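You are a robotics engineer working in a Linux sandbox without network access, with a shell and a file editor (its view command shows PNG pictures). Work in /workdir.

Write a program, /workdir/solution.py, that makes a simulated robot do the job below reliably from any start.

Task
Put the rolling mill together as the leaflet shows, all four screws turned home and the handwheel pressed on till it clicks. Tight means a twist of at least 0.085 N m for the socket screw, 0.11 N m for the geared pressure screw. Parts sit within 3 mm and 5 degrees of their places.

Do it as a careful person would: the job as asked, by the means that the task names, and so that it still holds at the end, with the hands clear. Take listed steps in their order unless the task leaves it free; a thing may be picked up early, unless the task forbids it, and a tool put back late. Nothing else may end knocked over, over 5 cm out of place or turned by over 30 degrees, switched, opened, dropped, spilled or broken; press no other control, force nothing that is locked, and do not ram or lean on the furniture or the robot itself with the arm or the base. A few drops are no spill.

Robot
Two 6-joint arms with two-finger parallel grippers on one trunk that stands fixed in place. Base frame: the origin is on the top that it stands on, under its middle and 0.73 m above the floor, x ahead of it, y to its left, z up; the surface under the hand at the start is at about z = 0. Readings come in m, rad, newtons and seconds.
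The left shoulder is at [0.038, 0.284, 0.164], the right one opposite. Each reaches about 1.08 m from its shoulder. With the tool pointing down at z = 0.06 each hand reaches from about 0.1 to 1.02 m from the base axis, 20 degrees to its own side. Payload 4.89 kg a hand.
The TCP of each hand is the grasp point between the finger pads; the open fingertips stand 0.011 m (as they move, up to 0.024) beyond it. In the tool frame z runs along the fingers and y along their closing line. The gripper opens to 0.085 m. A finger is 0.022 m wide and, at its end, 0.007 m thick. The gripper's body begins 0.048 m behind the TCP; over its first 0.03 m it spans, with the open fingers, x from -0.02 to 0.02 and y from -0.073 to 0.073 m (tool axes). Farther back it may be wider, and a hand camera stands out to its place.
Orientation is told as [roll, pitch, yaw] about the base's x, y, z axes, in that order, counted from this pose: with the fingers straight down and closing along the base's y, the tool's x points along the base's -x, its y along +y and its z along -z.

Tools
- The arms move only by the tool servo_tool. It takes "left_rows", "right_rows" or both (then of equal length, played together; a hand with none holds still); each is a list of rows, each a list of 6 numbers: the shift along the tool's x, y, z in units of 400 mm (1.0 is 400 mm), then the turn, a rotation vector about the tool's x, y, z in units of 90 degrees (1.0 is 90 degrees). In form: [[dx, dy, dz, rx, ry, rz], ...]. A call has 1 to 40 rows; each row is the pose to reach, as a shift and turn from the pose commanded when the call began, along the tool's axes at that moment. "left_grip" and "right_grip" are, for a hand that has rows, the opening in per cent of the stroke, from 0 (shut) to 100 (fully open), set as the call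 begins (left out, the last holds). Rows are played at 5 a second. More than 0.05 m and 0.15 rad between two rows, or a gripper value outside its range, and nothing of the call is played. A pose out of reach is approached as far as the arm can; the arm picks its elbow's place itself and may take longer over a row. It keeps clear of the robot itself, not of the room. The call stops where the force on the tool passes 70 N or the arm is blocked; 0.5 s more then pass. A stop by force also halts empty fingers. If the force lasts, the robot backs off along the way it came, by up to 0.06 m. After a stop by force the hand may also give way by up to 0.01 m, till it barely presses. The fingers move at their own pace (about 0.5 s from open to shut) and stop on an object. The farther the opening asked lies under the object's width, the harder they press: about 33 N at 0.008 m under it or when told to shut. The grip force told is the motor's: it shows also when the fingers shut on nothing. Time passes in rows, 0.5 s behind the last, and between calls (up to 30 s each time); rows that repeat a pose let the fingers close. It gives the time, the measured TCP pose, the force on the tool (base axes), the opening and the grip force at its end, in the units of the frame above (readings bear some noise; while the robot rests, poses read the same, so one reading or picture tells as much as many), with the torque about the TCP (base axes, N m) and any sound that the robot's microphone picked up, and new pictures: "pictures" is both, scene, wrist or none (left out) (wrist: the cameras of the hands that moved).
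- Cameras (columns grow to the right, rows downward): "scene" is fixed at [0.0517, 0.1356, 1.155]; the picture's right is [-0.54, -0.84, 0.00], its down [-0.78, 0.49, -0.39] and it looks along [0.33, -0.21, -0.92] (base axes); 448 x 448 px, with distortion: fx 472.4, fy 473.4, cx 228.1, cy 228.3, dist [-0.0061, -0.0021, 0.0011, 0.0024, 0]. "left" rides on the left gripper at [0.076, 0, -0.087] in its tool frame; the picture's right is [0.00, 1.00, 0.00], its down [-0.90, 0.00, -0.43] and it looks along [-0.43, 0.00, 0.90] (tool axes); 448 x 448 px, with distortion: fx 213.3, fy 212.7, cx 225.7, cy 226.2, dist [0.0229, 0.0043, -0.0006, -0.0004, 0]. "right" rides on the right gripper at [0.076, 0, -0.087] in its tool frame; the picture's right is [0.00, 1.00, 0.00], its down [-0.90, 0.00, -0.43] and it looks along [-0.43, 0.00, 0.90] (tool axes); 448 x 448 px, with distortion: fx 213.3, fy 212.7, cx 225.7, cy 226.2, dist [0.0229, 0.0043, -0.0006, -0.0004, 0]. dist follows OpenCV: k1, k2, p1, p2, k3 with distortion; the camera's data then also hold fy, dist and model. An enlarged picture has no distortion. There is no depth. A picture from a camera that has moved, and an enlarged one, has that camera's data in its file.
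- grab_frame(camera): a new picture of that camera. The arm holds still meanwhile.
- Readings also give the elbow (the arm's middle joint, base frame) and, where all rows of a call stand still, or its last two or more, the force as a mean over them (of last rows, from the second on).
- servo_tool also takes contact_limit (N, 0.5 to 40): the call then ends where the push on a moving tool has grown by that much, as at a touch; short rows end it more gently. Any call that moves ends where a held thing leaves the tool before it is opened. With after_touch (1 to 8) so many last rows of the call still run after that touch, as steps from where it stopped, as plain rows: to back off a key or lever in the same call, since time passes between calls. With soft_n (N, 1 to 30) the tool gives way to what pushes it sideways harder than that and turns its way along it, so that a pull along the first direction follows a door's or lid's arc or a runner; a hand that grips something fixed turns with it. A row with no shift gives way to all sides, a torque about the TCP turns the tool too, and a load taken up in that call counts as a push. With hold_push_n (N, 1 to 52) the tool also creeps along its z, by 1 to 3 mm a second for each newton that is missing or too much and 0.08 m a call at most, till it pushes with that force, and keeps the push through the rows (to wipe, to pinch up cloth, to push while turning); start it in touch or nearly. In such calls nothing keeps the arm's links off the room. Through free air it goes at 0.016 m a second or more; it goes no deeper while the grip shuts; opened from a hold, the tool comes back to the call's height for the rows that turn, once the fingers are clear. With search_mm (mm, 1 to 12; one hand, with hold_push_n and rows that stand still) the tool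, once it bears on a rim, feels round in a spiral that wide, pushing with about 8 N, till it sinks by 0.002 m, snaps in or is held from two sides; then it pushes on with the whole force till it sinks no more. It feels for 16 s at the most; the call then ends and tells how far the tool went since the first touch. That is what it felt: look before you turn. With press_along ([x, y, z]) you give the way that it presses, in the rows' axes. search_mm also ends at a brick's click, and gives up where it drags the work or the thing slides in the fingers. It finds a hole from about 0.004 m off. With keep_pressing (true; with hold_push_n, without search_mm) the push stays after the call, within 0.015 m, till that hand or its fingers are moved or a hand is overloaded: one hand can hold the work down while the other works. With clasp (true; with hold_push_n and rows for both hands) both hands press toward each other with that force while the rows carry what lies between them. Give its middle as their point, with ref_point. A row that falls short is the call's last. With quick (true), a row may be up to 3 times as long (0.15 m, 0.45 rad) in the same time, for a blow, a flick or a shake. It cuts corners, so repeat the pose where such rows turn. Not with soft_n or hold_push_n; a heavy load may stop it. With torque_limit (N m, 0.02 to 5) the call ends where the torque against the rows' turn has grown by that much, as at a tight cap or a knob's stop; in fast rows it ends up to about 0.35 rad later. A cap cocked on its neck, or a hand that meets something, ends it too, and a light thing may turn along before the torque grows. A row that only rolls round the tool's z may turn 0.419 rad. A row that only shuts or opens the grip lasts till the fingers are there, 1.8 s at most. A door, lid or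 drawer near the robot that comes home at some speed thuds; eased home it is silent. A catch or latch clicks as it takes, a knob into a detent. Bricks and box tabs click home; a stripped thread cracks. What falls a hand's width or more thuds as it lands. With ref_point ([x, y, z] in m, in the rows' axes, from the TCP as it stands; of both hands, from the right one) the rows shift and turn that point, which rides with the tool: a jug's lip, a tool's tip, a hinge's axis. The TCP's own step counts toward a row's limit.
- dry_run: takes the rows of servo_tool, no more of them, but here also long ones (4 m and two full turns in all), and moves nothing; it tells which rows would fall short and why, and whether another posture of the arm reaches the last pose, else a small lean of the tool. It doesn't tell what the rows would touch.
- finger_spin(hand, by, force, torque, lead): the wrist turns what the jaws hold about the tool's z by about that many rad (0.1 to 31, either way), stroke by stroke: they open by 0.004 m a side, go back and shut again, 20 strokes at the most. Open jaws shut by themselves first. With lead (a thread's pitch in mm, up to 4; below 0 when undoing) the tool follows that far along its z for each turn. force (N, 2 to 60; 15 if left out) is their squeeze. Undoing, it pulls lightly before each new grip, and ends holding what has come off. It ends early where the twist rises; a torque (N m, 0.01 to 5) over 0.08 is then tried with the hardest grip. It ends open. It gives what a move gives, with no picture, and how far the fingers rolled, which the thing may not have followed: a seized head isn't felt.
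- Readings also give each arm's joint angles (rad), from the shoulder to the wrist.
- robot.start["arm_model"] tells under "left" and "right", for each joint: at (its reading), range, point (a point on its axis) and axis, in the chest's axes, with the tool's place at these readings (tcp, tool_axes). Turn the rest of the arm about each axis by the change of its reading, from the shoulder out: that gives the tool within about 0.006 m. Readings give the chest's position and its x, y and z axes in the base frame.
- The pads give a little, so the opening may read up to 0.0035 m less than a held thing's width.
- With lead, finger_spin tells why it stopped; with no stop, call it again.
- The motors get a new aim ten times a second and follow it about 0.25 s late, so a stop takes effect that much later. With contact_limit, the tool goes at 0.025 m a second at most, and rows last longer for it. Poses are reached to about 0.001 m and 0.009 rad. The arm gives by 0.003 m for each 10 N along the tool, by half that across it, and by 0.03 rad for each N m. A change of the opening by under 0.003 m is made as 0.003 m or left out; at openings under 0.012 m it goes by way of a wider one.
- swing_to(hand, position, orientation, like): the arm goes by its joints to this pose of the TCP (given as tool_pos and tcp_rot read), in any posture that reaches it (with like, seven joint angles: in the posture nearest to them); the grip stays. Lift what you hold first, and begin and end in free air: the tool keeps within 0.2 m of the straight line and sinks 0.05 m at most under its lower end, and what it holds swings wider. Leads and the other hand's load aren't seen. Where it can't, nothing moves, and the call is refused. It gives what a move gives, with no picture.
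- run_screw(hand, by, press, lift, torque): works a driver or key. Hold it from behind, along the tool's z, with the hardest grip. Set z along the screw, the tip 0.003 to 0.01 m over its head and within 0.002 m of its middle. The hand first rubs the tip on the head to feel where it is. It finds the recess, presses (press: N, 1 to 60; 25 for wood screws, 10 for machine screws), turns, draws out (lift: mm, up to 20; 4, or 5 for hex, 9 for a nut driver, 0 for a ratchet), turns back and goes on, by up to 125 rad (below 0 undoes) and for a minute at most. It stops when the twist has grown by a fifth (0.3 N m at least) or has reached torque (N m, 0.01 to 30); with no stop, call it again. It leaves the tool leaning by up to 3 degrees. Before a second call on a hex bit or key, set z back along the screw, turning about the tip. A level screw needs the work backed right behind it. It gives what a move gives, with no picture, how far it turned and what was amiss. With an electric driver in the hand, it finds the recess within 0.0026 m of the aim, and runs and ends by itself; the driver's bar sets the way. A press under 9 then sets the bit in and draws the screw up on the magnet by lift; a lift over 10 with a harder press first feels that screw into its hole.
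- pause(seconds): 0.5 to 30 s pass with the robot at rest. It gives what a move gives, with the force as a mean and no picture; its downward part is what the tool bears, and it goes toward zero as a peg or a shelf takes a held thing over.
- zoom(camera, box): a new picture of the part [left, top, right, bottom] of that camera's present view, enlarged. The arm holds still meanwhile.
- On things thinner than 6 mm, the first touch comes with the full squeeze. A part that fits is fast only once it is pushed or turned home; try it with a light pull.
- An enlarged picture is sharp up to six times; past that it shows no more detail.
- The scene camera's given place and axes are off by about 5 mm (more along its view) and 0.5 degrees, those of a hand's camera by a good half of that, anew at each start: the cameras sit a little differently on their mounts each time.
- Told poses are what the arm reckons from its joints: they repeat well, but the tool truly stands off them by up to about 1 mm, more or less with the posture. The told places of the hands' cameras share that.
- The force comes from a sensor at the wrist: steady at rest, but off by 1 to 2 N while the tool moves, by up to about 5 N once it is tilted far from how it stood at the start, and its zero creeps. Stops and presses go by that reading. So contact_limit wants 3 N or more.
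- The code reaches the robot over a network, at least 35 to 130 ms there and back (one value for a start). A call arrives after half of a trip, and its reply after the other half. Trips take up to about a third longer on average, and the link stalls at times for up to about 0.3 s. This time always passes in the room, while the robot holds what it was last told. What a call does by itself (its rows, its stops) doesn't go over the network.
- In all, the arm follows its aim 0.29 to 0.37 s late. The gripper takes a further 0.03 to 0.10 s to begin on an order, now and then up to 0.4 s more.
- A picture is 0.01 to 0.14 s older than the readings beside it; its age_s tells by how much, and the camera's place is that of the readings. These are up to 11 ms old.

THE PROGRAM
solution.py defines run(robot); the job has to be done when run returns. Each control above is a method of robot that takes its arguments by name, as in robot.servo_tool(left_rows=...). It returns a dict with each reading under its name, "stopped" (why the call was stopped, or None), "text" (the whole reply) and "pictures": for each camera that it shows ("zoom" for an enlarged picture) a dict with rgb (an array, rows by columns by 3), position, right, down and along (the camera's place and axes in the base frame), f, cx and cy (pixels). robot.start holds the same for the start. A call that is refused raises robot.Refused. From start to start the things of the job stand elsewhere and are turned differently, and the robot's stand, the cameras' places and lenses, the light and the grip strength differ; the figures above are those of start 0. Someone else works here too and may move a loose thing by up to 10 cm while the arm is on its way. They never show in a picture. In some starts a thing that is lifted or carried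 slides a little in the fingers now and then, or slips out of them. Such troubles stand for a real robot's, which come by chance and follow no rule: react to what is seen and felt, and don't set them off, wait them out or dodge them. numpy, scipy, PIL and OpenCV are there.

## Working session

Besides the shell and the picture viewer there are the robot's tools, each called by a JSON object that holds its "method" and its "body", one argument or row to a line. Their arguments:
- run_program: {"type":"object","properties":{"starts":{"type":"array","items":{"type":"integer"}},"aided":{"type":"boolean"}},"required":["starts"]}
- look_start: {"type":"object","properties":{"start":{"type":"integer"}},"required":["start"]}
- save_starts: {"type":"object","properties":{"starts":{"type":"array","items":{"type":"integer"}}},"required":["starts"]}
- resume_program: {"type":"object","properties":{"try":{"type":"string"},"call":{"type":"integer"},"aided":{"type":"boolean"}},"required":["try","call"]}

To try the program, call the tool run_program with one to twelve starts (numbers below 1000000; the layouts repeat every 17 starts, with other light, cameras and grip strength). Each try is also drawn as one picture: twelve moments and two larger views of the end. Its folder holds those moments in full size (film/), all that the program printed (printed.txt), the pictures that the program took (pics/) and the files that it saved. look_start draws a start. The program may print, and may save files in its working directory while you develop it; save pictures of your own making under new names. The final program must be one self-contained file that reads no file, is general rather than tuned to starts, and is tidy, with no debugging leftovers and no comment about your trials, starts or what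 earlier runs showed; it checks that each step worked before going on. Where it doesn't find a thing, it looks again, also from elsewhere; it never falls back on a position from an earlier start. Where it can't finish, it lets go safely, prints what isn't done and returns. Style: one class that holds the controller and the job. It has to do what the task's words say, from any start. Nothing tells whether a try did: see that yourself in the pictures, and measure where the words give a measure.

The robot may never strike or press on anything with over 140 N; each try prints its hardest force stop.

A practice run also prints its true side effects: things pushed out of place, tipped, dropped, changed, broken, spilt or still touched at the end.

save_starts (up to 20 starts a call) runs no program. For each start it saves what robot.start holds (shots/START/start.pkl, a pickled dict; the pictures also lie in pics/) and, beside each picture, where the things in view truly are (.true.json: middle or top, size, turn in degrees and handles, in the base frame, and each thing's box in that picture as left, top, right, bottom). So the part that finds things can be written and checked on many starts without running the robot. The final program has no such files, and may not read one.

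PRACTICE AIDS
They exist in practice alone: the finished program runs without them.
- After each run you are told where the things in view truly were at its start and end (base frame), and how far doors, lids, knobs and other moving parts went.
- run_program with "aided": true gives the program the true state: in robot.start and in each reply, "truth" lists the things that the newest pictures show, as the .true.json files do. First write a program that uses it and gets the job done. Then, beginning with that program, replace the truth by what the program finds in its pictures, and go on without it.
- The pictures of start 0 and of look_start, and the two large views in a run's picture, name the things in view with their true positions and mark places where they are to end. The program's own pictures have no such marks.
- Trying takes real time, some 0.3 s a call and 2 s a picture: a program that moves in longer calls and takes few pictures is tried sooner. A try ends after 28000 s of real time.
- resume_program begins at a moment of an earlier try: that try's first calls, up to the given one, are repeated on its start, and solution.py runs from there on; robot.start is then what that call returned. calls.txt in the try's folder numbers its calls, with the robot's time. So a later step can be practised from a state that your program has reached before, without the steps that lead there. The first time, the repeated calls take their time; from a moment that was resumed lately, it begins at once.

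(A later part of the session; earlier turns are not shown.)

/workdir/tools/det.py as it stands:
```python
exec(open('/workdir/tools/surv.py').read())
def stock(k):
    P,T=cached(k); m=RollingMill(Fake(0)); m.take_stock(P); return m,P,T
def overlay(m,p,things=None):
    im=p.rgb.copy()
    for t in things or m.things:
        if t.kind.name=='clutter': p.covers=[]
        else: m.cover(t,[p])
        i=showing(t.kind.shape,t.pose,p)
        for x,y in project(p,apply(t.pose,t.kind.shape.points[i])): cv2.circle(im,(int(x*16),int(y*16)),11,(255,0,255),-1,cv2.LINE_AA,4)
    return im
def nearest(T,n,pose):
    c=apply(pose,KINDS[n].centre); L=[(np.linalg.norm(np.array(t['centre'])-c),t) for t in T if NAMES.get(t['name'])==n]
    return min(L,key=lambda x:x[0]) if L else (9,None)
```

```bash
cd /workdir && cat src/80_job* src/65_survey* src/40_posing*
```

```text
    # ------------------------------------------------------------ the job

    def fetch(self, name, seat):
        """Takes a part of this kind in a grasp that can bring it to the seat, by way of a free place if need be."""
        plans = [(self.plan(part, seat), part) for part in self.named(name, "loose")]
        for _, part in sorted(plans, key=lambda plan: plan[0].cost if plan[0] else 99):
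            for _ in range(5):
                chosen = self.take(part, seat)
                if chosen is None:
                    break
                if chosen.put is None:
                    return part, chosen
                self.put_down(chosen.put)
        self.barred = {hand: [] for hand in HANDS}
        raise RuntimeError(f"the fingers find no hold on the {name}")

    def mount(self, name, seat):
        """Brings a part of this kind to the seat and lets go of it there."""
        part, chosen = self.fetch(name, seat)
        hand = part.hand = chosen.hand
        self.insert(part, seat, chosen)
        self.let_go(self.held.width + 8.5)
        part.state = "mounted"
        self.set_frame(self.frame.pose)
        away = -self.aims[hand][:3, 2] if name == "wheel" else Z
        self.glide(hand, shift(*away * 0.03) @ self.aims[hand], 10)
        self.glide(hand, shift(*away * 0.04) @ self.aims[hand])
        return part

    def on_seat(self, name, seat):
        """The part that is at this seat already, or None."""
        for part in self.named(name, "loose", "mounted"):
            way, place = self.way_in(part.kind), self.frame.pose @ seat
            off = middle(part) - apply(place, part.kind.centre)
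            aside = off - way * np.clip(off @ way, 0, (part.kind.proud + 4) * MM)
            if norm(aside) < 0.004 and difference(part.kind, part.pose, shift(*off) @ place) < 0.025:
                if part.state == "loose":
                    part.state, part.seat, part.hand = "mounted", seat, self.hand_for(middle(part))
                return part
        return None

    def fasten(self, part):
        """Makes sure that a part sits on its seat, turning or pressing it home where it has to be."""
        name, proud = part.kind.name, part.kind.proud
        if not self.stands_within(part, 2.2 + 3 * (proud > 0) + proud + 6 * (name == "wheel")):
            part.state = "lost"
            raise RuntimeError(f"the {name} is not on its seat")
        if part.kind.thread and not (self.drive(part) and self.stands_within(part, 2.2)):
            raise RuntimeError(f"the {name} is not turned home")
        if name == "wheel":
            self.press_wheel(part)
            if not (self.stands_within(part, 2.2) and self.clicked):
                raise RuntimeError("the wheel has not clicked on")
        if name == "bridge":
            self.things = [t for t in self.things if t is not part]
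            self.frame.kind = KINDS["bridged frame"]

    def recover(self):
        """After a mishap: lifts the hands clear and puts back what is held."""
        for hand in HANDS:
            self.aims[hand] = self.tool(hand)
            if self.tool(hand)[2, 3] < 0.25:
                self.glide(hand, shift(z=0.03) @ self.aims[hand], 15)
        if self.held:
            self.barred[self.held.hand].append(self.held.taken.tool)
            self.put_down(self.held.taken)

    def step(self, name, seat):
        """One step of the leaflet, tried again after a mishap."""
        trouble, self.clicked = None, False
        self.barred = {hand: [] for hand in HANDS}
        for _ in range(8):
            try:
                if trouble:
                    self.recover()
                for part in self.named(name, "lost"):
                    self.search(part)
                return self.fasten(self.on_seat(name, seat) or self.mount(name, seat))
            except (RuntimeError, self.robot.Refused) as error:
                self.report(error)
                if "not to be found" in str(error) and str(error) == str(trouble):
                    break
                trouble = error
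        raise RuntimeError(str(trouble))

    def report(self, trouble):
        print("trying again:", trouble)

    def withdraw(self):
        """Lets go of what is still held, on whatever lies below it, and parks the hands."""
        if self.held:
            with contextlib.suppress(RuntimeError, self.robot.Refused):
                self.recover()
        if self.held:
            hand = self.held.hand
            with contextlib.suppress(RuntimeError):
                self.glide(hand, shift(z=self.table - self.tool(hand)[2, 3]) @ self.tool(hand), 4)
                self.let_go(self.held.width + 10)
            self.glide(hand, self.aims[hand] @ shift(z=-0.06), 10)
        for hand in HANDS:
            with contextlib.suppress(RuntimeError, self.robot.Refused):
                self.travel(hand, min(PARKING[hand], key=lambda place: apart(self.tool(hand), place)))

    def assemble(self):
        """The whole job, in the leaflet's order."""
        done = 0
        try:
            self.survey()
            for name, seat in LEAFLET_ORDER:
                self.step(name, seat)
                done += 1
        except (RuntimeError, self.robot.Refused) as error:
            print(f"Stopped: {error}. Not fitted: {', '.join(name for name, _ in LEAFLET_ORDER[done:])}.")
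        else:
            print("The rolling mill is put together.")
        self.withdraw()
    # ------------------------------------------------------------ finding things

    def overview(self, x, y):
        """A picture of the table from high above this point, or None if the hand can't get there."""
        hand = HANDS[int(y < 0)]
        if not self.travel(hand, upright(x, y, 0.45)):
            return None
        if self.width(hand) < 80:
            self.fingers(hand, 85)
        tiles = [self.enlarge(hand, column, row, 70) for row in (70, 194) for column in (90, 224, 358)]
        for tile, arm in itertools.product(tiles, HANDS):
            tile.own += upper_arm(arm, self.tool(arm))
        return from_above(tiles)

    def add(self, part_kind, pose, state, source=None):
        self.things.append(Record(kind=part_kind, pose=pose, state=state, source=source, seat=None, hand=None))
        return self.things[-1]

    def named(self, name, *states):
        return [t for t in self.things if t.kind.name == name and (not states or t.state in states)]

    def support(self, point):
        """The height of what a loose part lies on at this point."""
        for thing in self.named("board") + self.named("rest"):
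            if within(thing.kind.solids[0], apply(inv(thing.pose), [point])[:, :2]):
                return self.table + 6 * MM
        return self.table

    def prepare(self, pics):
        """Sorts the overviews' pixels by material and notes which can show something that stands on the table."""
        shade = table_shade(pics)
        for pic in pics:
            sort_tones(pic, shade)
        for hand, camera in self.cameras.items():
            camera.shade = table_shade([pic for pic in pics if pic.hand == hand] or pics)
        if not self.things:
            self.bare = on_plan(pics, lambda pic: pic.looks["table"])
            self.outline = table_outline(self.bare)
            self.wall = np.sort(self.outline[:, 0])[2] - 0.01
        for pic in pics:
            above_table = silhouette([([prism(self.outline / MM, 0, 60, "air")], np.eye(4))], pic)
            pic.region = cv2.dilate(above_table, np.ones((25, 25), np.uint8))

    def find(self, part_kind, pics, count, rests, support, hints=()):
        """Where the pictures show things of this kind that aren't known yet, the surest first."""
        for pic in pics:
            weigh_evidence(part_kind, pic, [t for t in self.things if t.state != "lost"])
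        hints = [(1.0, pose, min(pics, key=lambda p: norm(p.pose[:3, 3] - pose[:3, 3]))) for pose in hints]
        hints += [(score, pose, pic) for pic in pics for score, pose in sightings(part_kind, pic, support, rests)]
        tried, rated, found = [], [], []
        for _, pose, source in sorted(hints, key=lambda hint: -hint[0]):
            if len(tried) < 8 * count and all(difference(part_kind, pose, other) > 0.025 for other in tried):
                tried.append(pose)
                rated.append(self.rate(Record(kind=part_kind, pose=pose, source=source), pics))
        for thing in sorted(rated, key=lambda t: -t.score):
            if all(norm(middle(thing) - middle(other)) > 0.7 * part_kind.radius for other in found):
                found.append(thing)
        return found

    def rate(self, thing, pics):
        """Fits a sighted thing to its picture and scores how well the nearest pictures bear it out."""
        def shows(pic):
            column, row = project(pic, middle(thing)).astype(int)
            return 0 <= row < len(pic.free) and 0 <= column < len(pic.free[0]) and pic.free[row, column] \
                and not any(hidden(solids, apply(inv(pose), [middle(thing)]), apply(inv(pose), pic.pose[:3, 3]))[0]
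                            for solids, pose in pic.covers)

        self.cover(thing, pics)
        views = sorted((p for p in pics if p is thing.source or shows(p)), key=lambda p: norm(p.pose[:3, 3] - middle(thing)))
        shape, scores = thing.kind.shape, []
        thing.pose = fit(shape, thing.pose, [thing.source], [0.003, 0.003, 0, 0, 0, 0.1], (5, 3))
        for pic in views[:3]:
            outline, there = stencil_match(thing.kind, thing.pose, pic, 2 + int(8 * pic.scale))
            there = fit(shape, there, [pic], [0.002, 0.002, 0, 0, 0, 0.02], (4, 3))
            scores += [outline, agreement(shape, there, [pic])]
        thing.score = np.sum(scores) / (len(scores) + 0.5)
        return thing

    def enter(self, name, pics, count, least, state="loose", support=None, hints=()):
        """Adds those things of a kind to the known ones that the pictures show surely enough."""
        part_kind = KINDS[name]
        found = self.find(part_kind, pics, count, part_kind.rests[:part_kind.usual], support or self.support, hints)
        return [self.add(part_kind, t.pose, state, t.source) for t in found[:count] if t.score > least]

    def take_stock(self, pics, least):
        """Finds the table, the things on it and the parts of the mill in the overviews."""
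        self.things = []
        self.prepare(pics)
        no_paper = np.maximum(self.bare, on_plan(pics, lambda pic: pic.looks["wood"]))
        for pose in leaflet_places(on_plan(pics, lambda pic: 1) * (1 - 2 * no_paper)):
            sheet = self.add(KINDS["leaflet"], pose, "fixed")
            sheet.pose = self.match(sheet, pics, [0.005, 0.005, 0, 0, 0, 0.03], (8, 4))[0]
        for name in ("frame", "board", "rest"):
            self.enter(name, pics, 1, least - 0.08, "fixed")
        rollers = self.enter("short roller", pics, 2, least, support=lambda point: self.table + 13 * MM)
        if len(rollers) == 2:
            min(rollers, key=lambda t: emptiness(pics, apply(t.pose, -77 * MM * Y))).kind = KINDS["long roller"]
        for name in ("bridge", "guard"):
            self.enter(name, pics, 1, least)
        self.note_clutter(pics)
        in_holder = [board.pose @ at(0, 0, 53) @ s for board in self.named("board") for s in spins("z", 2)]
        self.enter("wheel", pics, 1, least - 0.12, hints=in_holder)
        for name in ("geared screw", "bearing", "saddle", "tee", "block", "socket screw"):
            self.enter(name, pics, NEEDED[name], least)

    def note_clutter(self, pics):
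        known = [(t.kind.solids, t.pose) for t in self.things]
        in_view = on_plan(pics, lambda pic: 1 - silhouette(known, pic))
        on_table = cv2.fillConvexPoly(np.zeros_like(in_view), np.int32((self.outline - PLAN_CORNER) / CELL), 1.0)
        for pose, size in clutter_places(in_view * on_table * (1 - self.bare)):
            if distances(self.scenery(), pose[None, :3, 3]).min() > 0.05:
                self.add(clutter(*size), pose, "fixed")

    def survey(self):
        """Looks the table over, and once more from other places if something is missing."""
        pics = []
        for places, least in zip(OVERVIEWS, (0.41, 0.3)):
            pics += filter(None, (self.overview(x, y) for x, y in places))
            self.take_stock(pics, least)
            if self.named("frame") and self.named("board") and all(len(self.named(n)) == c for n, c in NEEDED.items()):
                break
        if not self.named("frame"):
            raise RuntimeError("the mill's frame is not to be seen")
        self.frame = self.named("frame")[0]
        for name, count in NEEDED.items():
            for _ in range(count - len(self.named(name))):
                self.add(KINDS[name], self.frame.pose, "lost")

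    def search_table(self, part, pics, ruled_out):
        """Goes to see where the overviews may show the part; tells whether it is at one of these places."""
        self.prepare(pics)
        for guess in self.find(part.kind, pics, 2, part.kind.rests, self.support, [part.pose])[:3]:
            if guess.score > 0.2 and all(norm(middle(guess) - place) > 0.012 for place in ruled_out):
                ruled_out.append(middle(guess))
                part.pose, part.source = guess.pose, guess.source
                with contextlib.suppress(RuntimeError):
                    if self.inspect(part):
                        return True
        return False

    def search_mill(self, part):
        """Looks for the part on the mill and close by it, however it may lie; tells whether it is there."""
        centre, pics = apply(self.frame.pose, [0, 0.01, 0.06]), []
        hand, radius = self.hand_for(centre), part.kind.radius
        self.use(hand)
        for yaw, tilt in ((-1.6, 0.45), (0.0, 0.45), (1.6, 0.45), (2.6, 0.1)):
            if self.travel(hand, viewpoint(centre, 0.3, yaw, tilt)):
                pics.append(self.snap(hand, centre, 0.13))
        places = lattice(part.kind, centre + 0.03 * Z, [0.1, 0.13, 0.09], 0.004)
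        world, thinnest = self.scenery(part), np.ptp(part.kind.bulk.points, axis=0).min() / 2
        room = np.minimum(np.concatenate([distances(world, some).min(0) for some in np.array_split(places, 100)]), places[:, 2])
        places, guesses = places[(room > 0.6 * thinnest) & (room < 0.8 * radius)], []
        self.note_clues(hand, part, pics, centre)
        for pair in zip(pics, pics[1:]):
            guesses += likely_poses(part.kind, pair, any_turns(part.kind)[::3], places)
        fits = self.try_guesses(part, pics, guesses, 12)
        if part.seat is not None:
            fits.append(self.laid_on(part, shift(*self.way_in(part.kind) * part.kind.proud * MM) @ self.frame.pose @ part.seat, pics))
        for _, part.pose in best_apart(part.kind, [(f.merit, f.pose) for f in fits if f.score > 0.25], 2, 0.04):
            if self.inspect(part):
                return True
        return False

    def search(self, part):
        """Looks for a part that is no longer where it was: near there and on the mill first, then all over the table."""
        last, pics, ruled_out = part.pose, [], []
        x, y = np.clip(middle(part)[0] + 0.04, 0.27, 0.5), middle(part)[1]
        rounds = [[(x, y - 0.1), (x, y + 0.1)], *OVERVIEWS]
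        rounds.insert(int(norm((middle(part) - middle(self.frame))[:2]) > 0.09), None)
        for places in rounds:
            pics += filter(None, (self.overview(*place) for place in places or ()))
            if self.search_table(part, pics, ruled_out) if places and pics else self.search_mill(part):
                part.state = "loose"
                return
            part.pose = last
        raise RuntimeError(f"the {part.kind.name} is not to be found")



# ---------------------------------------------------------------- telling how a thing lies

OUTLINE, MARGIN = 20, 28


def spread_turns(count):
    """Turns that are spread evenly over all there are."""
    k = np.arange(count) + 0.5
    a, b, r, s = 2 * PI * k / np.sqrt(2), 2 * PI * k / 1.53375117, np.sqrt(k / count), np.sqrt(1 - k / count)
    return Rotation.from_quat(np.c_[r * np.sin(a), r * np.cos(a), s * np.sin(b), s * np.cos(b)]).as_matrix()


TURNS = spread_turns(4000)
SIDES = spread_turns(300)[:, 2]


def any_turns(part_kind):
    """All the ways that a thing can be turned, its symmetries aside."""
    return TURNS[np.einsum("nij,sji->ns", TURNS, np.array(part_kind.symmetries)[:, :3, :3]).argmax(1) == 0]


def resting_turns(part_kind, rest):
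    return [(turn("z", yaw) @ rest)[:3, :3] for yaw in np.arange(0, 2 * PI / rest_symmetry(part_kind, rest) - 0.01, PI / 12)]


def lattice(part_kind, centre, halves, finest=0.0):
    """Places in a box, close enough together to look for this kind at each."""
    step = max(part_kind.radius / 10, finest)
    ticks = [np.arange(-int(half / step), int(half / step) + 1) * step for half in halves]
    return centre + np.stack(np.meshgrid(*ticks), -1).reshape(-1, 3)


@functools.cache
def sketch(name, side):
    """Some of a kind's edge points that show from this side, their edges' directions, and points within it."""
    part_kind = KINDS[name]
    shape, normal = part_kind.shape, part_kind.shape.n1 + part_kind.shape.n2
    f1, f2 = shape.n1 @ SIDES[side] > 0, shape.n2 @ SIDES[side] > 0
    seen = np.flatnonzero(np.where(shape.sharp, f1 | f2, f1 != f2))
    seen = seen[~hidden(shape.solids, (shape.points + 0.06 * MM * normal)[seen], part_kind.centre + SIDES[side])]
    length = np.cumsum(shape.size[seen] * norm(np.cross(shape.along[seen], SIDES[side]), axis=1))
    seen = seen[np.searchsorted(length, (np.arange(72) + 0.5) / 72 * length[-1])]
    inward = -normal[seen] / norm(normal[seen], axis=1)[:, None] * 0.1 * part_kind.radius
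    points = shape.points[seen] - part_kind.centre
    return np.vstack([points, (points + inward)[::2]]), shape.along[seen]


def clues(part_kind, pic, centre, shade, known):
    """Notes, at a scale that suits the kind, where unexplained edges run each of eight ways and where its material shows."""
    pic.scale = min(1.0, OUTLINE * norm(pic.pose[:3, 3] - centre) / (part_kind.radius * pic.f))
    small = Record(rgb=cv2.resize(pic.rgb, None, fx=pic.scale, fy=pic.scale, interpolation=cv2.INTER_AREA))
    tones = cv2.resize(pic.tones, small.rgb.shape[1::-1], interpolation=cv2.INTER_AREA)
    right, down = (cv2.Sobel(tones, cv2.CV_32F, *order, scale=1 / 8) for order in ((1, 0), (0, 1)))
    slopes = np.array([norm(down * np.cos(a) - right * np.sin(a), axis=2) for a in np.arange(8) * PI / 8], np.float32)
    edges = (slopes - np.roll(slopes, 4, 0)).clip(0) ** 2
    edges /= edges + 0.03 ** 2
    explained = np.zeros_like(edges)
    for thing in known:
        shape, seen = thing.kind.shape, showing(thing.kind.shape, thing.pose, pic)
        a, b = (project(pic, apply(thing.pose, shape.points[seen] + s * MM * shape.along[seen])) * pic.scale for s in (-1.3, 1.3))
        for start, end, way in zip(np.int32(a), np.int32(b), bearing(b - a)):
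            for k in (way - 1, way, way + 1):
                cv2.line(explained[k % 8], start.tolist(), end.tolist(), 0.85, 3)
    edges = np.array([cv2.GaussianBlur(cv2.dilate(e, np.ones((3, 3))), (0, 0), 0.8) for e in edges * (1 - explained)])
    edges -= 0.6 * cv2.GaussianBlur(edges.mean(0), (0, 0), 4)
    sort_tones(small, shade, 0.5)
    material = np.max([small.looks[tone] for tone in part_kind.tones], axis=0)
    taken = silhouette([([s for s in t.kind.solids if s.tone in MISTAKEN_FOR[part_kind.tones[0]]], t.pose) for t in known], pic)
    free = (1 - silhouette(pic.own, pic)) * (True if pic.free is None else pic.free)
    taken, free = (cv2.resize(np.float32(mask), small.rgb.shape[1::-1]) for mask in (taken, free))
    pic.clues = np.vstack([edges, [(material - 0.4) * (1 - 0.7 * taken)]]) * free


def bearing(along):
    """Which of eight ways lines in a picture run."""
    return np.round(np.arctan2(along[:, 1], along[:, 0]) * 8 / PI).astype(int) % 8


def likely_poses(part_kind, pics, turns, places):
    """For each turn and each patch of places, how well the thing fits the pictures' clues at best, and its pose there."""
    found, patches = [], ((places - places.min(0)) // 0.07) @ [1, 50, 2500]
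    for patch in np.unique(patches):
        spots, views = places[patches == patch], []
        for pic in pics:
            xy = np.int32(project(pic, spots) * pic.scale)
            corner, size = xy.min(0), np.ptp(xy, axis=0) + 1
            move = np.float32([[1, 0, MARGIN - corner[0]], [0, 1, MARGIN - corner[1]]])
            window = np.array([cv2.warpAffine(layer, move, (size + 2 * MARGIN).tolist()) for layer in pic.clues])
            views.append((np.lib.stride_tricks.sliding_window_view(window, size[::-1], (1, 2)), (xy - corner) @ [1, size[0]],
                          (project(pic, spots.mean(0) + MM * np.eye(3)) - project(pic, spots.mean(0))) * pic.scale / MM,
                          pic.pose[:3, 3] - spots.mean(0)))
        for rotation in turns:
            scores = 0.0
            for windows, index, slope, eye in views:
                points, along = sketch(part_kind.name, np.argmax(SIDES @ (eye @ rotation)))
                x, y = np.int32(points @ rotation.T @ slope + MARGIN + 0.5).clip(0, 2 * MARGIN).T
                layers = np.r_[bearing(along @ rotation.T @ slope), np.full(len(points) - len(along), 8)]
                scores = scores + windows[layers, y, x].mean(0).ravel()[index]
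            pose = shift(*spots[scores.argmax()] - rotation @ part_kind.centre)
            pose[:3, :3] = rotation
            found.append((scores.max() / len(pics), pose))
    return found


def best_apart(part_kind, scored, count, least_apart):
    """The best few of the scored poses that differ from one another."""
    kept = []
    for score, pose in sorted(scored, key=lambda s: -s[0])[:30 * count]:
        if len(kept) < count and all(difference(part_kind, pose, other) > least_apart for _, other in kept):
            kept.append((score, pose))
    return kept


def sharpened(part_kind, pics, pose):
    """A likely pose made more exact by trying small turns and shifts of it."""
    for step in (0.12, 0.08, 0.04):
        turns = [twist([0, 0, 0, *axis * step])[:3, :3] @ pose[:3, :3] for axis in (0 * X, X, -X, Y, -Y, Z, -Z)]
        places = lattice(part_kind, apply(pose, part_kind.centre), [0.11 * part_kind.radius] * 3)
        score, pose = max(likely_poses(part_kind, pics, turns, places), key=lambda s: s[0])
    return score, pose
```

```bash
cd /workdir && cat tools/dev.py tools/ed.py tools/exload.py tools/extest.py tools/exshow.py; cat tools/mock2.sh; ls tools foot; nproc
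```

```text
"""development harness: logging, checkpoints, truth. Not part of the final program."""
import os,sys,pickle,time,json,traceback
import numpy as np, cv2
from PIL import Image
np.set_printoptions(precision=2,suppress=True,linewidth=200)
def attach(G):
    Base=G['RollingMill']; KINDS=G['KINDS']; untwist=G['untwist']; inv=np.linalg.inv; Record=G['Record']
    U=np.array([1000]*3+[180/np.pi]*3)
    def f6(P): return np.array2string(untwist(P)*U,precision=2,separator=' ')
    G['f6']=f6
    class Counted:
        truth=None
        def __init__(s,r,n=0): s._r=r; s.n=n; s.start=r.start; s.Refused=r.Refused
        def __getattr__(s,k):
            f=getattr(s._r,k)
            def g(**kw):
                s.n+=1; s.last=f(**kw)
                if s.last.get('truth'): s.truth=s.last['truth']
                return s.last
            return g
    class Pk(pickle.Pickler):
        def persistent_id(s,o):
            for k,v in KINDS.items():
                if o is v: return k
            if type(o) is Record and hasattr(o,'looks'): return ('pic',{k:v for k,v in vars(o).items() if k in('pose','f','centre','camera','hand')})
    class Up(pickle.Unpickler):
        def persistent_load(s,k): return KINDS[k] if isinstance(k,str) else Record(**k[1])
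    class Dev(Base):
        verbose=True; nv=0
        def __init__(s,robot,resume=None):
            s.logf=open('log.txt','w',buffering=1); s.t0=time.time(); os.makedirs('v',exist_ok=True)
            if resume:
                s.__dict__.update(Up(open(resume,'rb')).load()); s.robot=Counted(robot,s.ncall); s.readings.update(robot.start)
            else: super().__init__(Counted(robot))
        def log(s,*a): print(f"[{s.robot.n} t{s.readings['t']:.0f} r{time.time()-s.t0:.0f}]",*a,file=s.logf)
        def checkpoint(s,name):
            s.ncall=s.robot.n
            d={k:v for k,v in s.__dict__.items() if k not in('robot','logf','t0','fits')}
            d['readings']={k:v for k,v in s.readings.items() if k!='pictures'}
            Pk(open(f'ck_{name}.pkl','wb')).dump(d); s.log('CHECKPOINT',name)
        def call(s,control,**kw):
            r=super().call(control,**kw)
            h=kw.get('hand') or ('left' if 'left_rows' in kw else 'right')
            if control!='servo_tool' or r['stopped'] or 'hold_push_n' in kw or 'sound' in r['text'] or 'click' in r['text'] or h+'_grip' in kw:
                extra={k:v for k,v in r.items() if not k.startswith(('left','right','chest')) and k not in('text','pictures','t','truth') and not k.startswith(('stopped in','hardest','stops so')) and v}
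                if 'as much as was asked' in str(r['stopped']): extra['stopped']='touch'
                s.log(' call',control,h,{k:v for k,v in kw.items() if 'rows' not in k and k!='hand'},'w%.1f'%s.width(h),'g%.0f'%r.get(h+'_grasp_force',0),'F',np.array(r[h+'_ft_force']),'T',np.array(r[h+'_torque']),extra)
            return r
        def glide(s,hand,goal,limit=None,stride=0.02):
            d=np.linalg.norm(s.tool(hand)[:3,3]-goal[:3,3])*1000
            ok=super().glide(hand,goal,limit,stride)
            if s.verbose: s.log(' glide %.1f'%d,limit,ok,'err',f6(inv(goal)@s.tool(hand)),'F',np.array(s.readings[hand+'_ft_force']))
            return ok
        def shortfall(s,hand,path):
            r=super().shortfall(hand,path)
            if r: s.log('  dry',hand,str(r)[:130])
            return r
        def travel(s,hand,goal,then=()):
            ok=super().travel(hand,goal,then)
            if s.verbose or not ok: s.log(' travel',hand,goal[:3,3]*1000,ok,'err',f6(inv(goal)@s.tool(hand)) if ok else '')
            return ok
        def draw(s,thing,pose,pics,tag):
            ims=[]
            for pic in pics:
                if pic.free is not None: continue
                im=pic.rgb.copy(); sh=thing.kind.shape; i=G['showing'](sh,pose,pic)
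                for x,y in G['project'](pic,G['apply'](pose,sh.points[i])): cv2.circle(im,(int(x*16),int(y*16)),14,(255,0,255),-1,cv2.LINE_AA,4)
                cv2.putText(im,f'{s.robot.n} {thing.kind.name} {tag}',(4,16),0,0.55,(255,255,0),1,cv2.LINE_AA); ims.append(im)
            s.nv+=1
            for k,im in enumerate(ims): Image.fromarray(im).save(f'v/{s.robot.n:04d}_{s.nv:03d}{"abcdefghij"[k%10]}.jpg',quality=90)
        def match(s,thing,pics,sigma,reaches=(12,6,3),axes=np.eye(3),starts=(np.eye(4),)):
            pose,score=super().match(thing,pics,sigma,reaches,axes,starts)
            if s.quiet: return pose,score
            A=np.eye(4); A[:3,:3]=axes; A[:3,3]=G['middle'](thing)
            s.log(' match',thing.kind.name,len(pics),'score %.2f'%score,'at',G['apply'](pose,thing.kind.centre)*1000,'moved',f6(inv(A)@pose@inv(thing.pose)@A))
            s.draw(thing,pose,pics,'%.2f'%score)
            return pose,score
        def calibrate(s,hand):
            v,s.verbose=s.verbose,False
            pics=super().calibrate(hand); s.verbose=v
            s.log('calib',hand,len(pics),f6(s.cameras[hand].error),'frame',f6(s.frame.pose),np.array([G['agreement'](s.frame.kind.shape,s.frame.pose,[p]) for p in pics]))
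            return pics
        def grip(s,part,c):
            s.log('grip',part.kind.name,c.hand,'cost %.2f'%c.cost,'open',c.opening,'tool z',c.tool[:3,2],'at',c.tool[:3,3]*1000)
            return super().grip(part,c)
        def insert(s,part,seat,c):
            super().insert(part,seat,c); s.log('inserted',part.kind.name)
        def report(s,e):
            s.log('TROUBLE',e); s.troubles=getattr(s,'troubles',0)+1
            if not isinstance(e,RuntimeError): traceback.print_exc(file=s.logf)
        def height_over_seat(s,hand,part):
            r=super().height_over_seat(hand,part); s.log('height',part.kind.name,np.array(r),s.true_near(part)); return r
        def prepare(s,pics):
            pickle.dump([{k:v for k,v in vars(p).items() if k in('rgb','told','pose','f','centre','covers','free','camera','hand','own')} for p in pics],open(f'pics_{s.robot.n}.pkl','wb'))
            return super().prepare(pics)
        def find(s,kd,pics,c,*a):
            f=super().find(kd,pics,c,*a); s.log('find',kd.name,[(round(float(t.score),2),*(G['middle'](t)*1000).round().astype(int).tolist()) for t in f[:c+1]]); return f
        def true_near(s,thing):
            c=G['middle'](thing); L=[(np.linalg.norm(np.array(t.get('middle',t.get('centre',[9,9,9])))-c),t) for t in s.robot.truth or [] if thing.kind.name.split()[-1] in t['name']]
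            if not L: return ''
            d,t=min(L,key=lambda x:x[0]); return 'true off %s'%((np.array(t.get('middle',t.get('centre')))-c)*1000)
        def dump(s,tag,part,pics):
            name=lambda k: k.name if k.name!='clutter' else tuple(2000*k.bulk.halves[0,:2])
            pickle.dump(dict(pics=[{k:v for k,v in vars(p).items() if k in('rgb','told','pose','f','centre','covers','free','hand','own')}|dict(covers=[]) for p in pics],
                part=[t is part for t in s.things].index(True),things=[(name(t.kind),t.pose,t.state) for t in s.things],table=s.table,shade={h:c.shade for h,c in s.cameras.items()},
                frames={h:c.frame for h,c in s.cameras.items()},truth=s.robot.truth),open(f'{tag}_{s.robot.n:04d}.pkl','wb'))
        def examine(s,hand,part,pics):
            s.dump('ex',part,pics); s.fits=[]; s.quiet=True
            try: r=super().examine(hand,part,pics)
            finally: s.quiet=False
            s.cover(part,pics); s.draw(part,part.pose,pics[-2:],'examined')
            s.log('examined',part.kind.name,r,G['middle'](part)*1000,'up',part.pose[2,:3],s.true_near(part),' '.join('%.2f/%.0f(%.0f)'%(f.score,f.merit,1000*G['difference'](part.kind,f.pose,part.pose)) for f in sorted(s.fits,key=lambda f:-f.merit)[:4])); return r
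        quiet=False; fits=[]
        def laid_on(s,part,pose,pics):
            q,s.quiet=s.quiet,True; r=super().laid_on(part,pose,pics); s.quiet=q; s.fits=s.fits+[r]; return r
        def note_clues(s,hand,part,pics,centre):
            if not s.quiet: s.dump('mill',part,pics)
            return super().note_clues(hand,part,pics,centre)
        def search(s,part):
            s.log('SEARCH',part.kind.name,G['middle'](part)*1000,s.true_near(part)); return super().search(part)
        def put_down(s,put):
            s.log('put down',put.tool[:3,3]*1000,'z',put.tool[:3,2]); return super().put_down(put)
        def roll(s,hand,angle,step,start=None,**o):
            a=G['heading'](s.tool(hand)); r=super().roll(hand,angle,step,start,**o)
            if angle>0: s.log(' roll %.2f'%angle,o,r,'went %.2f'%((a-G['heading'](s.tool(hand)))%6.283),'F',np.array(s.readings[hand+'_ft_force']),'Tz %.3f'%s.readings[hand+'_torque'][2])
            return r
    return Dev
def start0(m,G):
    at,turn,K,Record=G['at'],G['turn'],G['KINDS'],G['Record']; d=np.radians
    def add(n,x,y,z,yaw,state='loose',post=np.eye(4)):
        t=Record(kind=K[n],pose=at(x,y,z)@turn('z',yaw)@post,state=state); m.things.append(t); return t
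    m.wall=0.73; m.frame=add('frame',378,-80,0,0,'fixed'); add('rest',313.5,156,0,0.05,'fixed'); add('board',462,-295.5,0,0.017,'fixed'); add('key',464,-438,0,0.017,'fixed')
    add('leaflet',542,-117.5,0,0,'fixed'); add('leaflet',560,560,0,0,'fixed')
    for n,x,y,a in (('bearing',157,-10,-71),('bearing',642,243,86),('saddle',504,103,-78),('saddle',551,254,110),('block',248,7,166),('block',476,-30,-135)): add(n,x,y,0,d(a+90))
    add('long roller',277.5,154,31,0.05); add('short roller',349.5,158,31,0.05); add('guard',456,237,0,1.807); add('bridge',196,-94,0,1.324)
    add('geared screw',310,-74,0,0); add('geared screw',491,-154,0,0)
    add('tee',397,-439,6,d(-169+90)); add('socket screw',216,-162.5,3,d(-60),post=turn('y',1.47)); add('socket screw',384.5,-336,9,d(69.6),post=turn('y',1.47))
    add('wheel',462,-295.5,53,0.017)
    return add
def sub(f,a,b):
    f='/workdir/src/'+f; s=open(f).read(); assert s.count(a)==1,(f,a,s.count(a)); open(f,'w').write(s.replace(a,b))
def cut(f,a,b,new):
    f='/workdir/src/'+f; s=open(f).read(); i=s.index(a); j=s.index(b,i) if b else len(s); open(f,'w').write(s[:i]+new+s[j:]); return s[i:j]
exec(open('/workdir/tools/off.py').read())
def load(f):
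    d=pickle.load(open(f,'rb')); m=RollingMill(Fake(0))
    for n,p,st in d['things']: m.add(clutter(*n) if isinstance(n,tuple) else KINDS[n],p,st)
    m.frame=[t for t in m.things if 'frame' in t.kind.name][0]; m.table=d['table']; m.shade=d['shade']
    for h,p in d['frames'].items(): m.cameras[h].frame=p
    pics=[]
    for q in d['pics']:
        p=Record(**q); p.tones=cv2.GaussianBlur(np.log(p.rgb.astype(np.float32)+25.0),(0,0),0.7); pics.append(p)
    return m,m.things[d['part']],pics,d
exec(open('/workdir/tools/exload.py').read())
def shade_of(d):
    P=pickle.load(open(sorted(glob.glob(d+'/pics_*.pkl'),key=lambda f:int(f.split('_')[-1][:-4]))[0],'rb')); P=[Record(**p) for p in P]
    return {h:table_shade([p for p in P if p.hand==h] or P) for h in HANDS}
if __name__=='__main__':
  for f in sys.argv[1:]:
    m,part,pics,d=load(f); hand=pics[0].hand; m.cameras[hand].shade=shade_of(os.path.dirname(f))[hand]; m.set_frame=lambda p:None
    m.table=d['frames'][hand][2,3]
    L=[]; orig=m.laid_on
    def lo(p,pose,pics):
        r=orig(p,pose,pics); L.append(r); return r
    m.laid_on=lo; t0=time.time(); ok=m.examine(hand,part,pics)
    c=middle(part); T=[np.array(t.get('middle',t.get('centre',[9,9,9]))) for t in d['truth'] or [] if part.kind.name.split()[-1] in t['name']]
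    off=min((t-c for t in T),key=norm)*1000 if T else None
    print(f[-26:],part.kind.name,ok,'%.1fs'%(time.time()-t0),off,' '.join('%.2f/%.0f(%.0f)'%(r.score,r.merit,1000*difference(part.kind,r.pose,part.pose)) for r in sorted(L,key=lambda r:-r.merit) if r.score>0.2),flush=True)
_n=__name__; __name__='x'; exec(open('/workdir/tools/extest.py').read())
def over(kd,pose,pic,txt=''):
    im=pic.rgb.copy()
    if pose is not None:
        i=showing(kd.shape,pose,pic)
        for x,y in project(pic,apply(pose,kd.shape.points[i])): cv2.circle(im,(int(x*16),int(y*16)),16,(255,0,255),-1,cv2.LINE_AA,4)
    cv2.putText(im,txt,(4,20),0,0.7,(255,255,0),2); return im
rows=[]
for f in sys.argv[1:]:
    m,part,pics,d=load(f); hand=pics[0].hand; m.cameras[hand].shade=shade_of(os.path.dirname(f))[hand]; m.table=d['frames'][hand][2,3]
    m.examine(hand,part,pics); m.cover(part,pics)
    rows.append(np.hstack([over(part.kind,None,p) for p in pics[-2:]]+[over(part.kind,part.pose,p) for p in pics[-2:]]))
Image.fromarray(np.vstack(rows)).resize((1400,350*len(rows))).save('/tmp/ex.png')
export OMP_NUM_THREADS=1 OPENBLAS_NUM_THREADS=1 OPENCV_FOR_THREADS_NUM=1; A=(); B=(); i=0
for k in "$@"; do if ((i++%2)); then B+=($k); else A+=($k); fi; done
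python /workdir/tools/mock.py ${A[@]} > /tmp/o1 2>&1 & python /workdir/tools/mock.py ${B[@]} > /tmp/o2 2>&1; wait; cat /tmp/o1 /tmp/o2 | sort -n -s
foot:
a.py
b.py
carry.py
dabmap.py
full.py
mix.py
slip.py
survey.py

tools:
__pycache__
base0.py
cfg.json
crop.py
det.py
det2.sh
dettest.py
dev.py
ed.py
exload.py
exshow.py
extest.py
kin.py
meas.py
mock.py
mock2.sh
mont.py
off.py
plan2.sh
plantest.py
showlog.py
surv.py
why.py
2
```

```bash
cd /workdir && cat tools/mock*.py | head -150; cat tools/why.py; cat lg.sh
```

```text
_n=__name__; __name__='x'; exec(open('/workdir/tools/plantest.py').read())
import traceback
class Kin(Fake):
    def __init__(s,k):
        super().__init__(k); s.pose={h:PARKING[h][0] for h in HANDS}; s.w={h:85.0 for h in HANDS}; s.thing=0; s.t=0; s.strokes=0
    def reply(s,stopped=None):
        r=dict(stopped=stopped,text='',t=s.t)
        for h in HANDS:
            r[h+'_tool_pos']=s.pose[h][:3,3]; r[h+'_tcp_rot']=Rotation.from_matrix((s.pose[h]@DOWN)[:3,:3]).as_euler('xyz'); r[h+'_width']=s.w[h]*MM; r[h+'_ft_force']=[0,0,0]; r[h+'_torque']=[0,0,0]; q=joints(h,s.pose[h]); r[h+'_joint angles']=np.insert(q,2,0)
        return r
    def servo_tool(s,**kw):
        stop=None
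        for h in HANDS:
            if h+'_rows' in kw:
                R=np.array([[0]*6]+kw[h+'_rows'])*ROW_UNITS; assert len(R)<=41; s.t+=0.2*len(R)+0.5
                for a,b in zip(R,R[1:]):
                    d=untwist(inv(twist(a))@twist(b)); assert norm(d[:3])<0.0501 and (norm(d[3:])<0.1501 or (norm(d[:5])<1e-4 and abs(d[5])<0.419)),d
                s.pose[h]=s.pose[h]@twist(R[-1])
                if h+'_grip' in kw: s.w[h]=kw[h+'_grip']*0.85 or s.thing
        if 'torque_limit' in kw:
            s.strokes+=1; stop='torque' if s.strokes>2 else None
        return s.reply(stop)
    def zoom(s,camera,box):
        P=s.pose[camera]@s.mount[camera]
        return dict(pictures=dict(zoom=dict(rgb=np.zeros((448,448,3),np.uint8),position=P[:3,3],right=P[:3,0],down=P[:3,1],along=P[:3,2],f=500.,cx=224.,cy=224.)))
class M(Dev):
    def match(s,thing,pics,*a,**k): s.cover(thing,pics); return thing.pose,0.7
    def examine(s,*a): return True
    def tighten(s,*a): return True
    def press_wheel(s,w): s.clicked=True; return super().press_wheel(w)
    def calibrate(s,hand): s.cameras[hand].frame=s.frame.pose
    def grip(s,part,c): s.robot._r.thing=c.grasp.width; s.tags+=c.hand[0]+'*'*bool(c.put); return super().grip(part,c)
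    def drive(s,part): s.robot._r.thing=part.kind.thread.width; s.robot._r.strokes=0; return super().drive(part)
    def report(s,e): s.tags+=f'<{e}>'; raise KeyError
for k in map(int,sys.argv[1:]):
    m0,T=scene(k); os.makedirs(f'/tmp/off/{k}',exist_ok=True); os.chdir(f'/tmp/off/{k}'); r=Kin(k); m=M(r); r.mount={h:m.cameras[h].mount for h in HANDS}
    m.readings.update(r.reply()); m.aims=dict(r.pose); out=[]; t0=time.time()
    for a in('things','frame','wall','bare','outline'): setattr(m,a,getattr(m0,a))
    for name,seat in LEAFLET_ORDER:
        m.tags=''; m.log('STEP',name)
        try: m.step(name,seat)
        except KeyError:
            p=m.held.part if m.held else (m.named(name,'loose') or [None])[0]; m.held=None
            if p: m.tags+=str((middle(p)*1000).round().astype(int).tolist()); p.state,p.seat='mounted',seat; m.set_frame(m.frame.pose)
        out.append(name[:3]+':'+m.tags)
    m.withdraw(); print(k,'%.0fs'%(time.time()-t0),'t%.0f'%r.t,' '.join(out),flush=True)
__name__='x'; exec(open('/workdir/tools/plantest.py').read())
import collections
def limit(m,part,hand,tool,w):
    q=joints(hand,tool,0.04)
    if q is None: return -1,'ik'
    sp=posture(hand,q)[1]; mv=gather([(gripper(round(w)),tool)]); R=[(m.wall-sp[:,0].max()-ARM_RADIUS,'arm-wall'),(sp[:,2].min()-ARM_RADIUS,'arm-table'),(m.wall-mv.points[:,0].max(),'wall'),(mv.points[:,2].min()+.001,'table')]
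    for n,b in [('trunk',TRUNK)]+[(t.kind.name,gather([(t.kind.bulk,t.pose)])) for t in m.things if t is not part]:
        R+=[(distances(b,sp).min()-ARM_RADIUS,'arm-'+n),(gap(mv,b,0.01),n)]
    return min(R)
for a in sys.argv[1:]:
    k,n,x,y=a.split(':'); m,T=scene(int(k)); part=min((t for t in m.things if t.kind.name.startswith(n)),key=lambda t:norm(middle(t)[:2]*1000-[float(x),float(y)]))
    for name,seat in LEAFLET_ORDER:
        if name==part.kind.name: 
            o=[t for t in m.named(name,'loose') if t is not part]
            if o: o[0].state,o[0].seat='mounted',seat
            break
        p=m.named(name,'loose')[0]; p.state,p.seat='mounted',seat
    m.set_frame(m.frame.pose); R=[]; pose=levelled(part.kind,part.pose)
    for h in HANDS:
        for g in part.kind.grasps:
            for s in part.kind.symmetries:
                tool=pose@s@g.pose
                if tool[2,2]<-0.3 and joints(h,tool,0.1) is not None and apply(tool, gripper(g.width).points)[:, 2].min() > 0.9 * MM:
                    if len(R)>1500: break
                    r=min(limit(m,part,h,tool@shift(z=-d),g.width+7) for d in (0,0.04,0.1)); R.append((round(r[0]*1000,1),r[1],h[0],tool[:3,2].round(2).tolist(),g.width))
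    print(a,len(R),'yaw %.0f'%np.degrees(heading(part.pose)),collections.Counter(r[1] for r in R).most_common(4)); 
    for r in sorted(R,reverse=True)[:3]: print('   ',r)
#!/bin/bash
# condensed log of the newest run (or $1)
R=${1:-$(ls -d /workdir/runs/* | tail -1)}; grep -v -e "travel.*True" -e "glide.*None True" -e "glide.* 10 True" -e "glide.* 6 True" -e "_grip': [1-9]" -e "'stopped': 'touch'" -e CHECKPOINT $R/log.txt | cut -c1-${2:-200}
```

```bash
cd /workdir && cp -r src /tmp/src_031b; grep -h -o "'heard': [^,}]*" runs/03*/log.txt | sort | uniq -c; grep -n "heard" runs/031_start25/log.txt | cut -c1-260; cat tools/plantest.py tools/off.py | head -80; grep STEP runs/031_start25/log.txt | cut -c1-60
```

```text
      1 'heard': 'snap'
      1 'heard': 'thud'
121:[171 t199 r408]  call servo_tool left {} w0.0 g28 F [ 0.2  0.1 -0.1] T [-0.03  0.03 -0.01] {'stopped': 'stopped in row 9 (left hand): the held thing left the tool; the commanded pose is now the measured one', 'heard': 'thud'}
894:[1074 t1595 r2946]  call servo_tool right {'contact_limit': 38} w9.9 g0 F [-1.1 -3.8  2.9] T [-0.19 -0.06  0.05] {'stopped': 'touch', 'heard': 'snap'}
exec(open('/workdir/tools/det.py').read())
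def scene(k):
    L,wall,bare,outline=pickle.load(open(f'/tmp/st{k}.pkl','rb')); T=pickle.load(open(f'/tmp/sv{k}.pkl','rb'))[1]
    m=RollingMill(Fake(k)); m.wall,m.bare,m.outline=wall,bare,outline
    for n,p,st in L:
        if isinstance(n,tuple): m.add(clutter(*n),p,st); continue
        if n in NEEDED and nearest(T,n,p)[0]>0.02: continue
        m.add(KINDS[n],p,st)
    for t in T:
        n=NAMES.get(t['name'])
        if n in NEEDED and all(norm(middle(o)-t['centre'])>0.02 for o in m.named(n)):
            m.add(KINDS[n],shift(*t['centre'])@turn('z',np.radians(t['yaw']+90))@shift(*-KINDS[n].centre),'loose')
    m.frame=m.named('frame')[0]
    for h in HANDS: m.aims[h]=PARKING[h][0]
    m.cameras['right'].frame=m.frame.pose
    return m,T
if __name__=='__main__':
  for k in map(int,sys.argv[1:]):
    m,T=scene(k); out=[]; t0=time.time()
    for name,seat in LEAFLET_ORDER:
        plans=[(m.plan(p,seat),p) for p in m.named(name,'loose')]
        c,part=min(plans,key=lambda p:p[0].cost if p[0] else 99); tag=''
        if c is None:
            c=m.detour(part,seat); tag='*'
        out.append(name[:3]+tag+(f'{c.hand[0]}{c.cost:.1f}' if c else f' NONE{(middle(part)*1000).round().astype(int).tolist()}'))
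        if c: m.cameras[c.hand].frame=m.frame.pose
        part.state,part.seat='mounted',seat; m.set_frame(m.frame.pose)
    print(k,'%.0fs'%(time.time()-t0),' '.join(out),flush=True)
import sys,os,pickle,time
sys.path.insert(0,'/workdir/tools'); os.makedirs('/tmp/off',exist_ok=True)
import glob
open('/tmp/all.py','w').write(''.join(open(f).read() for f in sorted(glob.glob('/workdir/src/[0-9]*.py'))))
exec(compile(open('/tmp/all.py').read(),'/tmp/all.py','exec'))
import dev
from dev import Image
class Fake:
    Refused=ValueError
    def __init__(s,k=0): s.start=pickle.load(open(f'/workdir/shots/{k}/start.pkl','rb'))
    def dry_run(s,**kw): return {}
Dev=dev.attach(globals())
def new(k=0,resume=None):
    os.chdir('/tmp/off'); return Dev(Fake(k),resume)
[60 t29 r143] STEP 0 bearing
[105 t113 r256] STEP 1 bearing
[131 t147 r327] STEP 2 long roller
[157 t181 r379] STEP 3 saddle
[219 t274 r545] STEP 4 saddle
[312 t399 r797] STEP 5 short roller
[338 t430 r855] STEP 6 block
[364 t462 r918] STEP 7 block
[390 t493 r979] STEP 8 guard
[417 t532 r1052] STEP 9 bridge
[447 t568 r1114] STEP 10 socket screw
[561 t745 r1415] STEP 11 socket screw
[716 t1010 r1877] STEP 12 geared screw
[793 t1152 r2137] STEP 13 geared screw
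[983 t1456 r2696] STEP 14 tee
[1038 t1540 r2840] STEP 15 wheel
```

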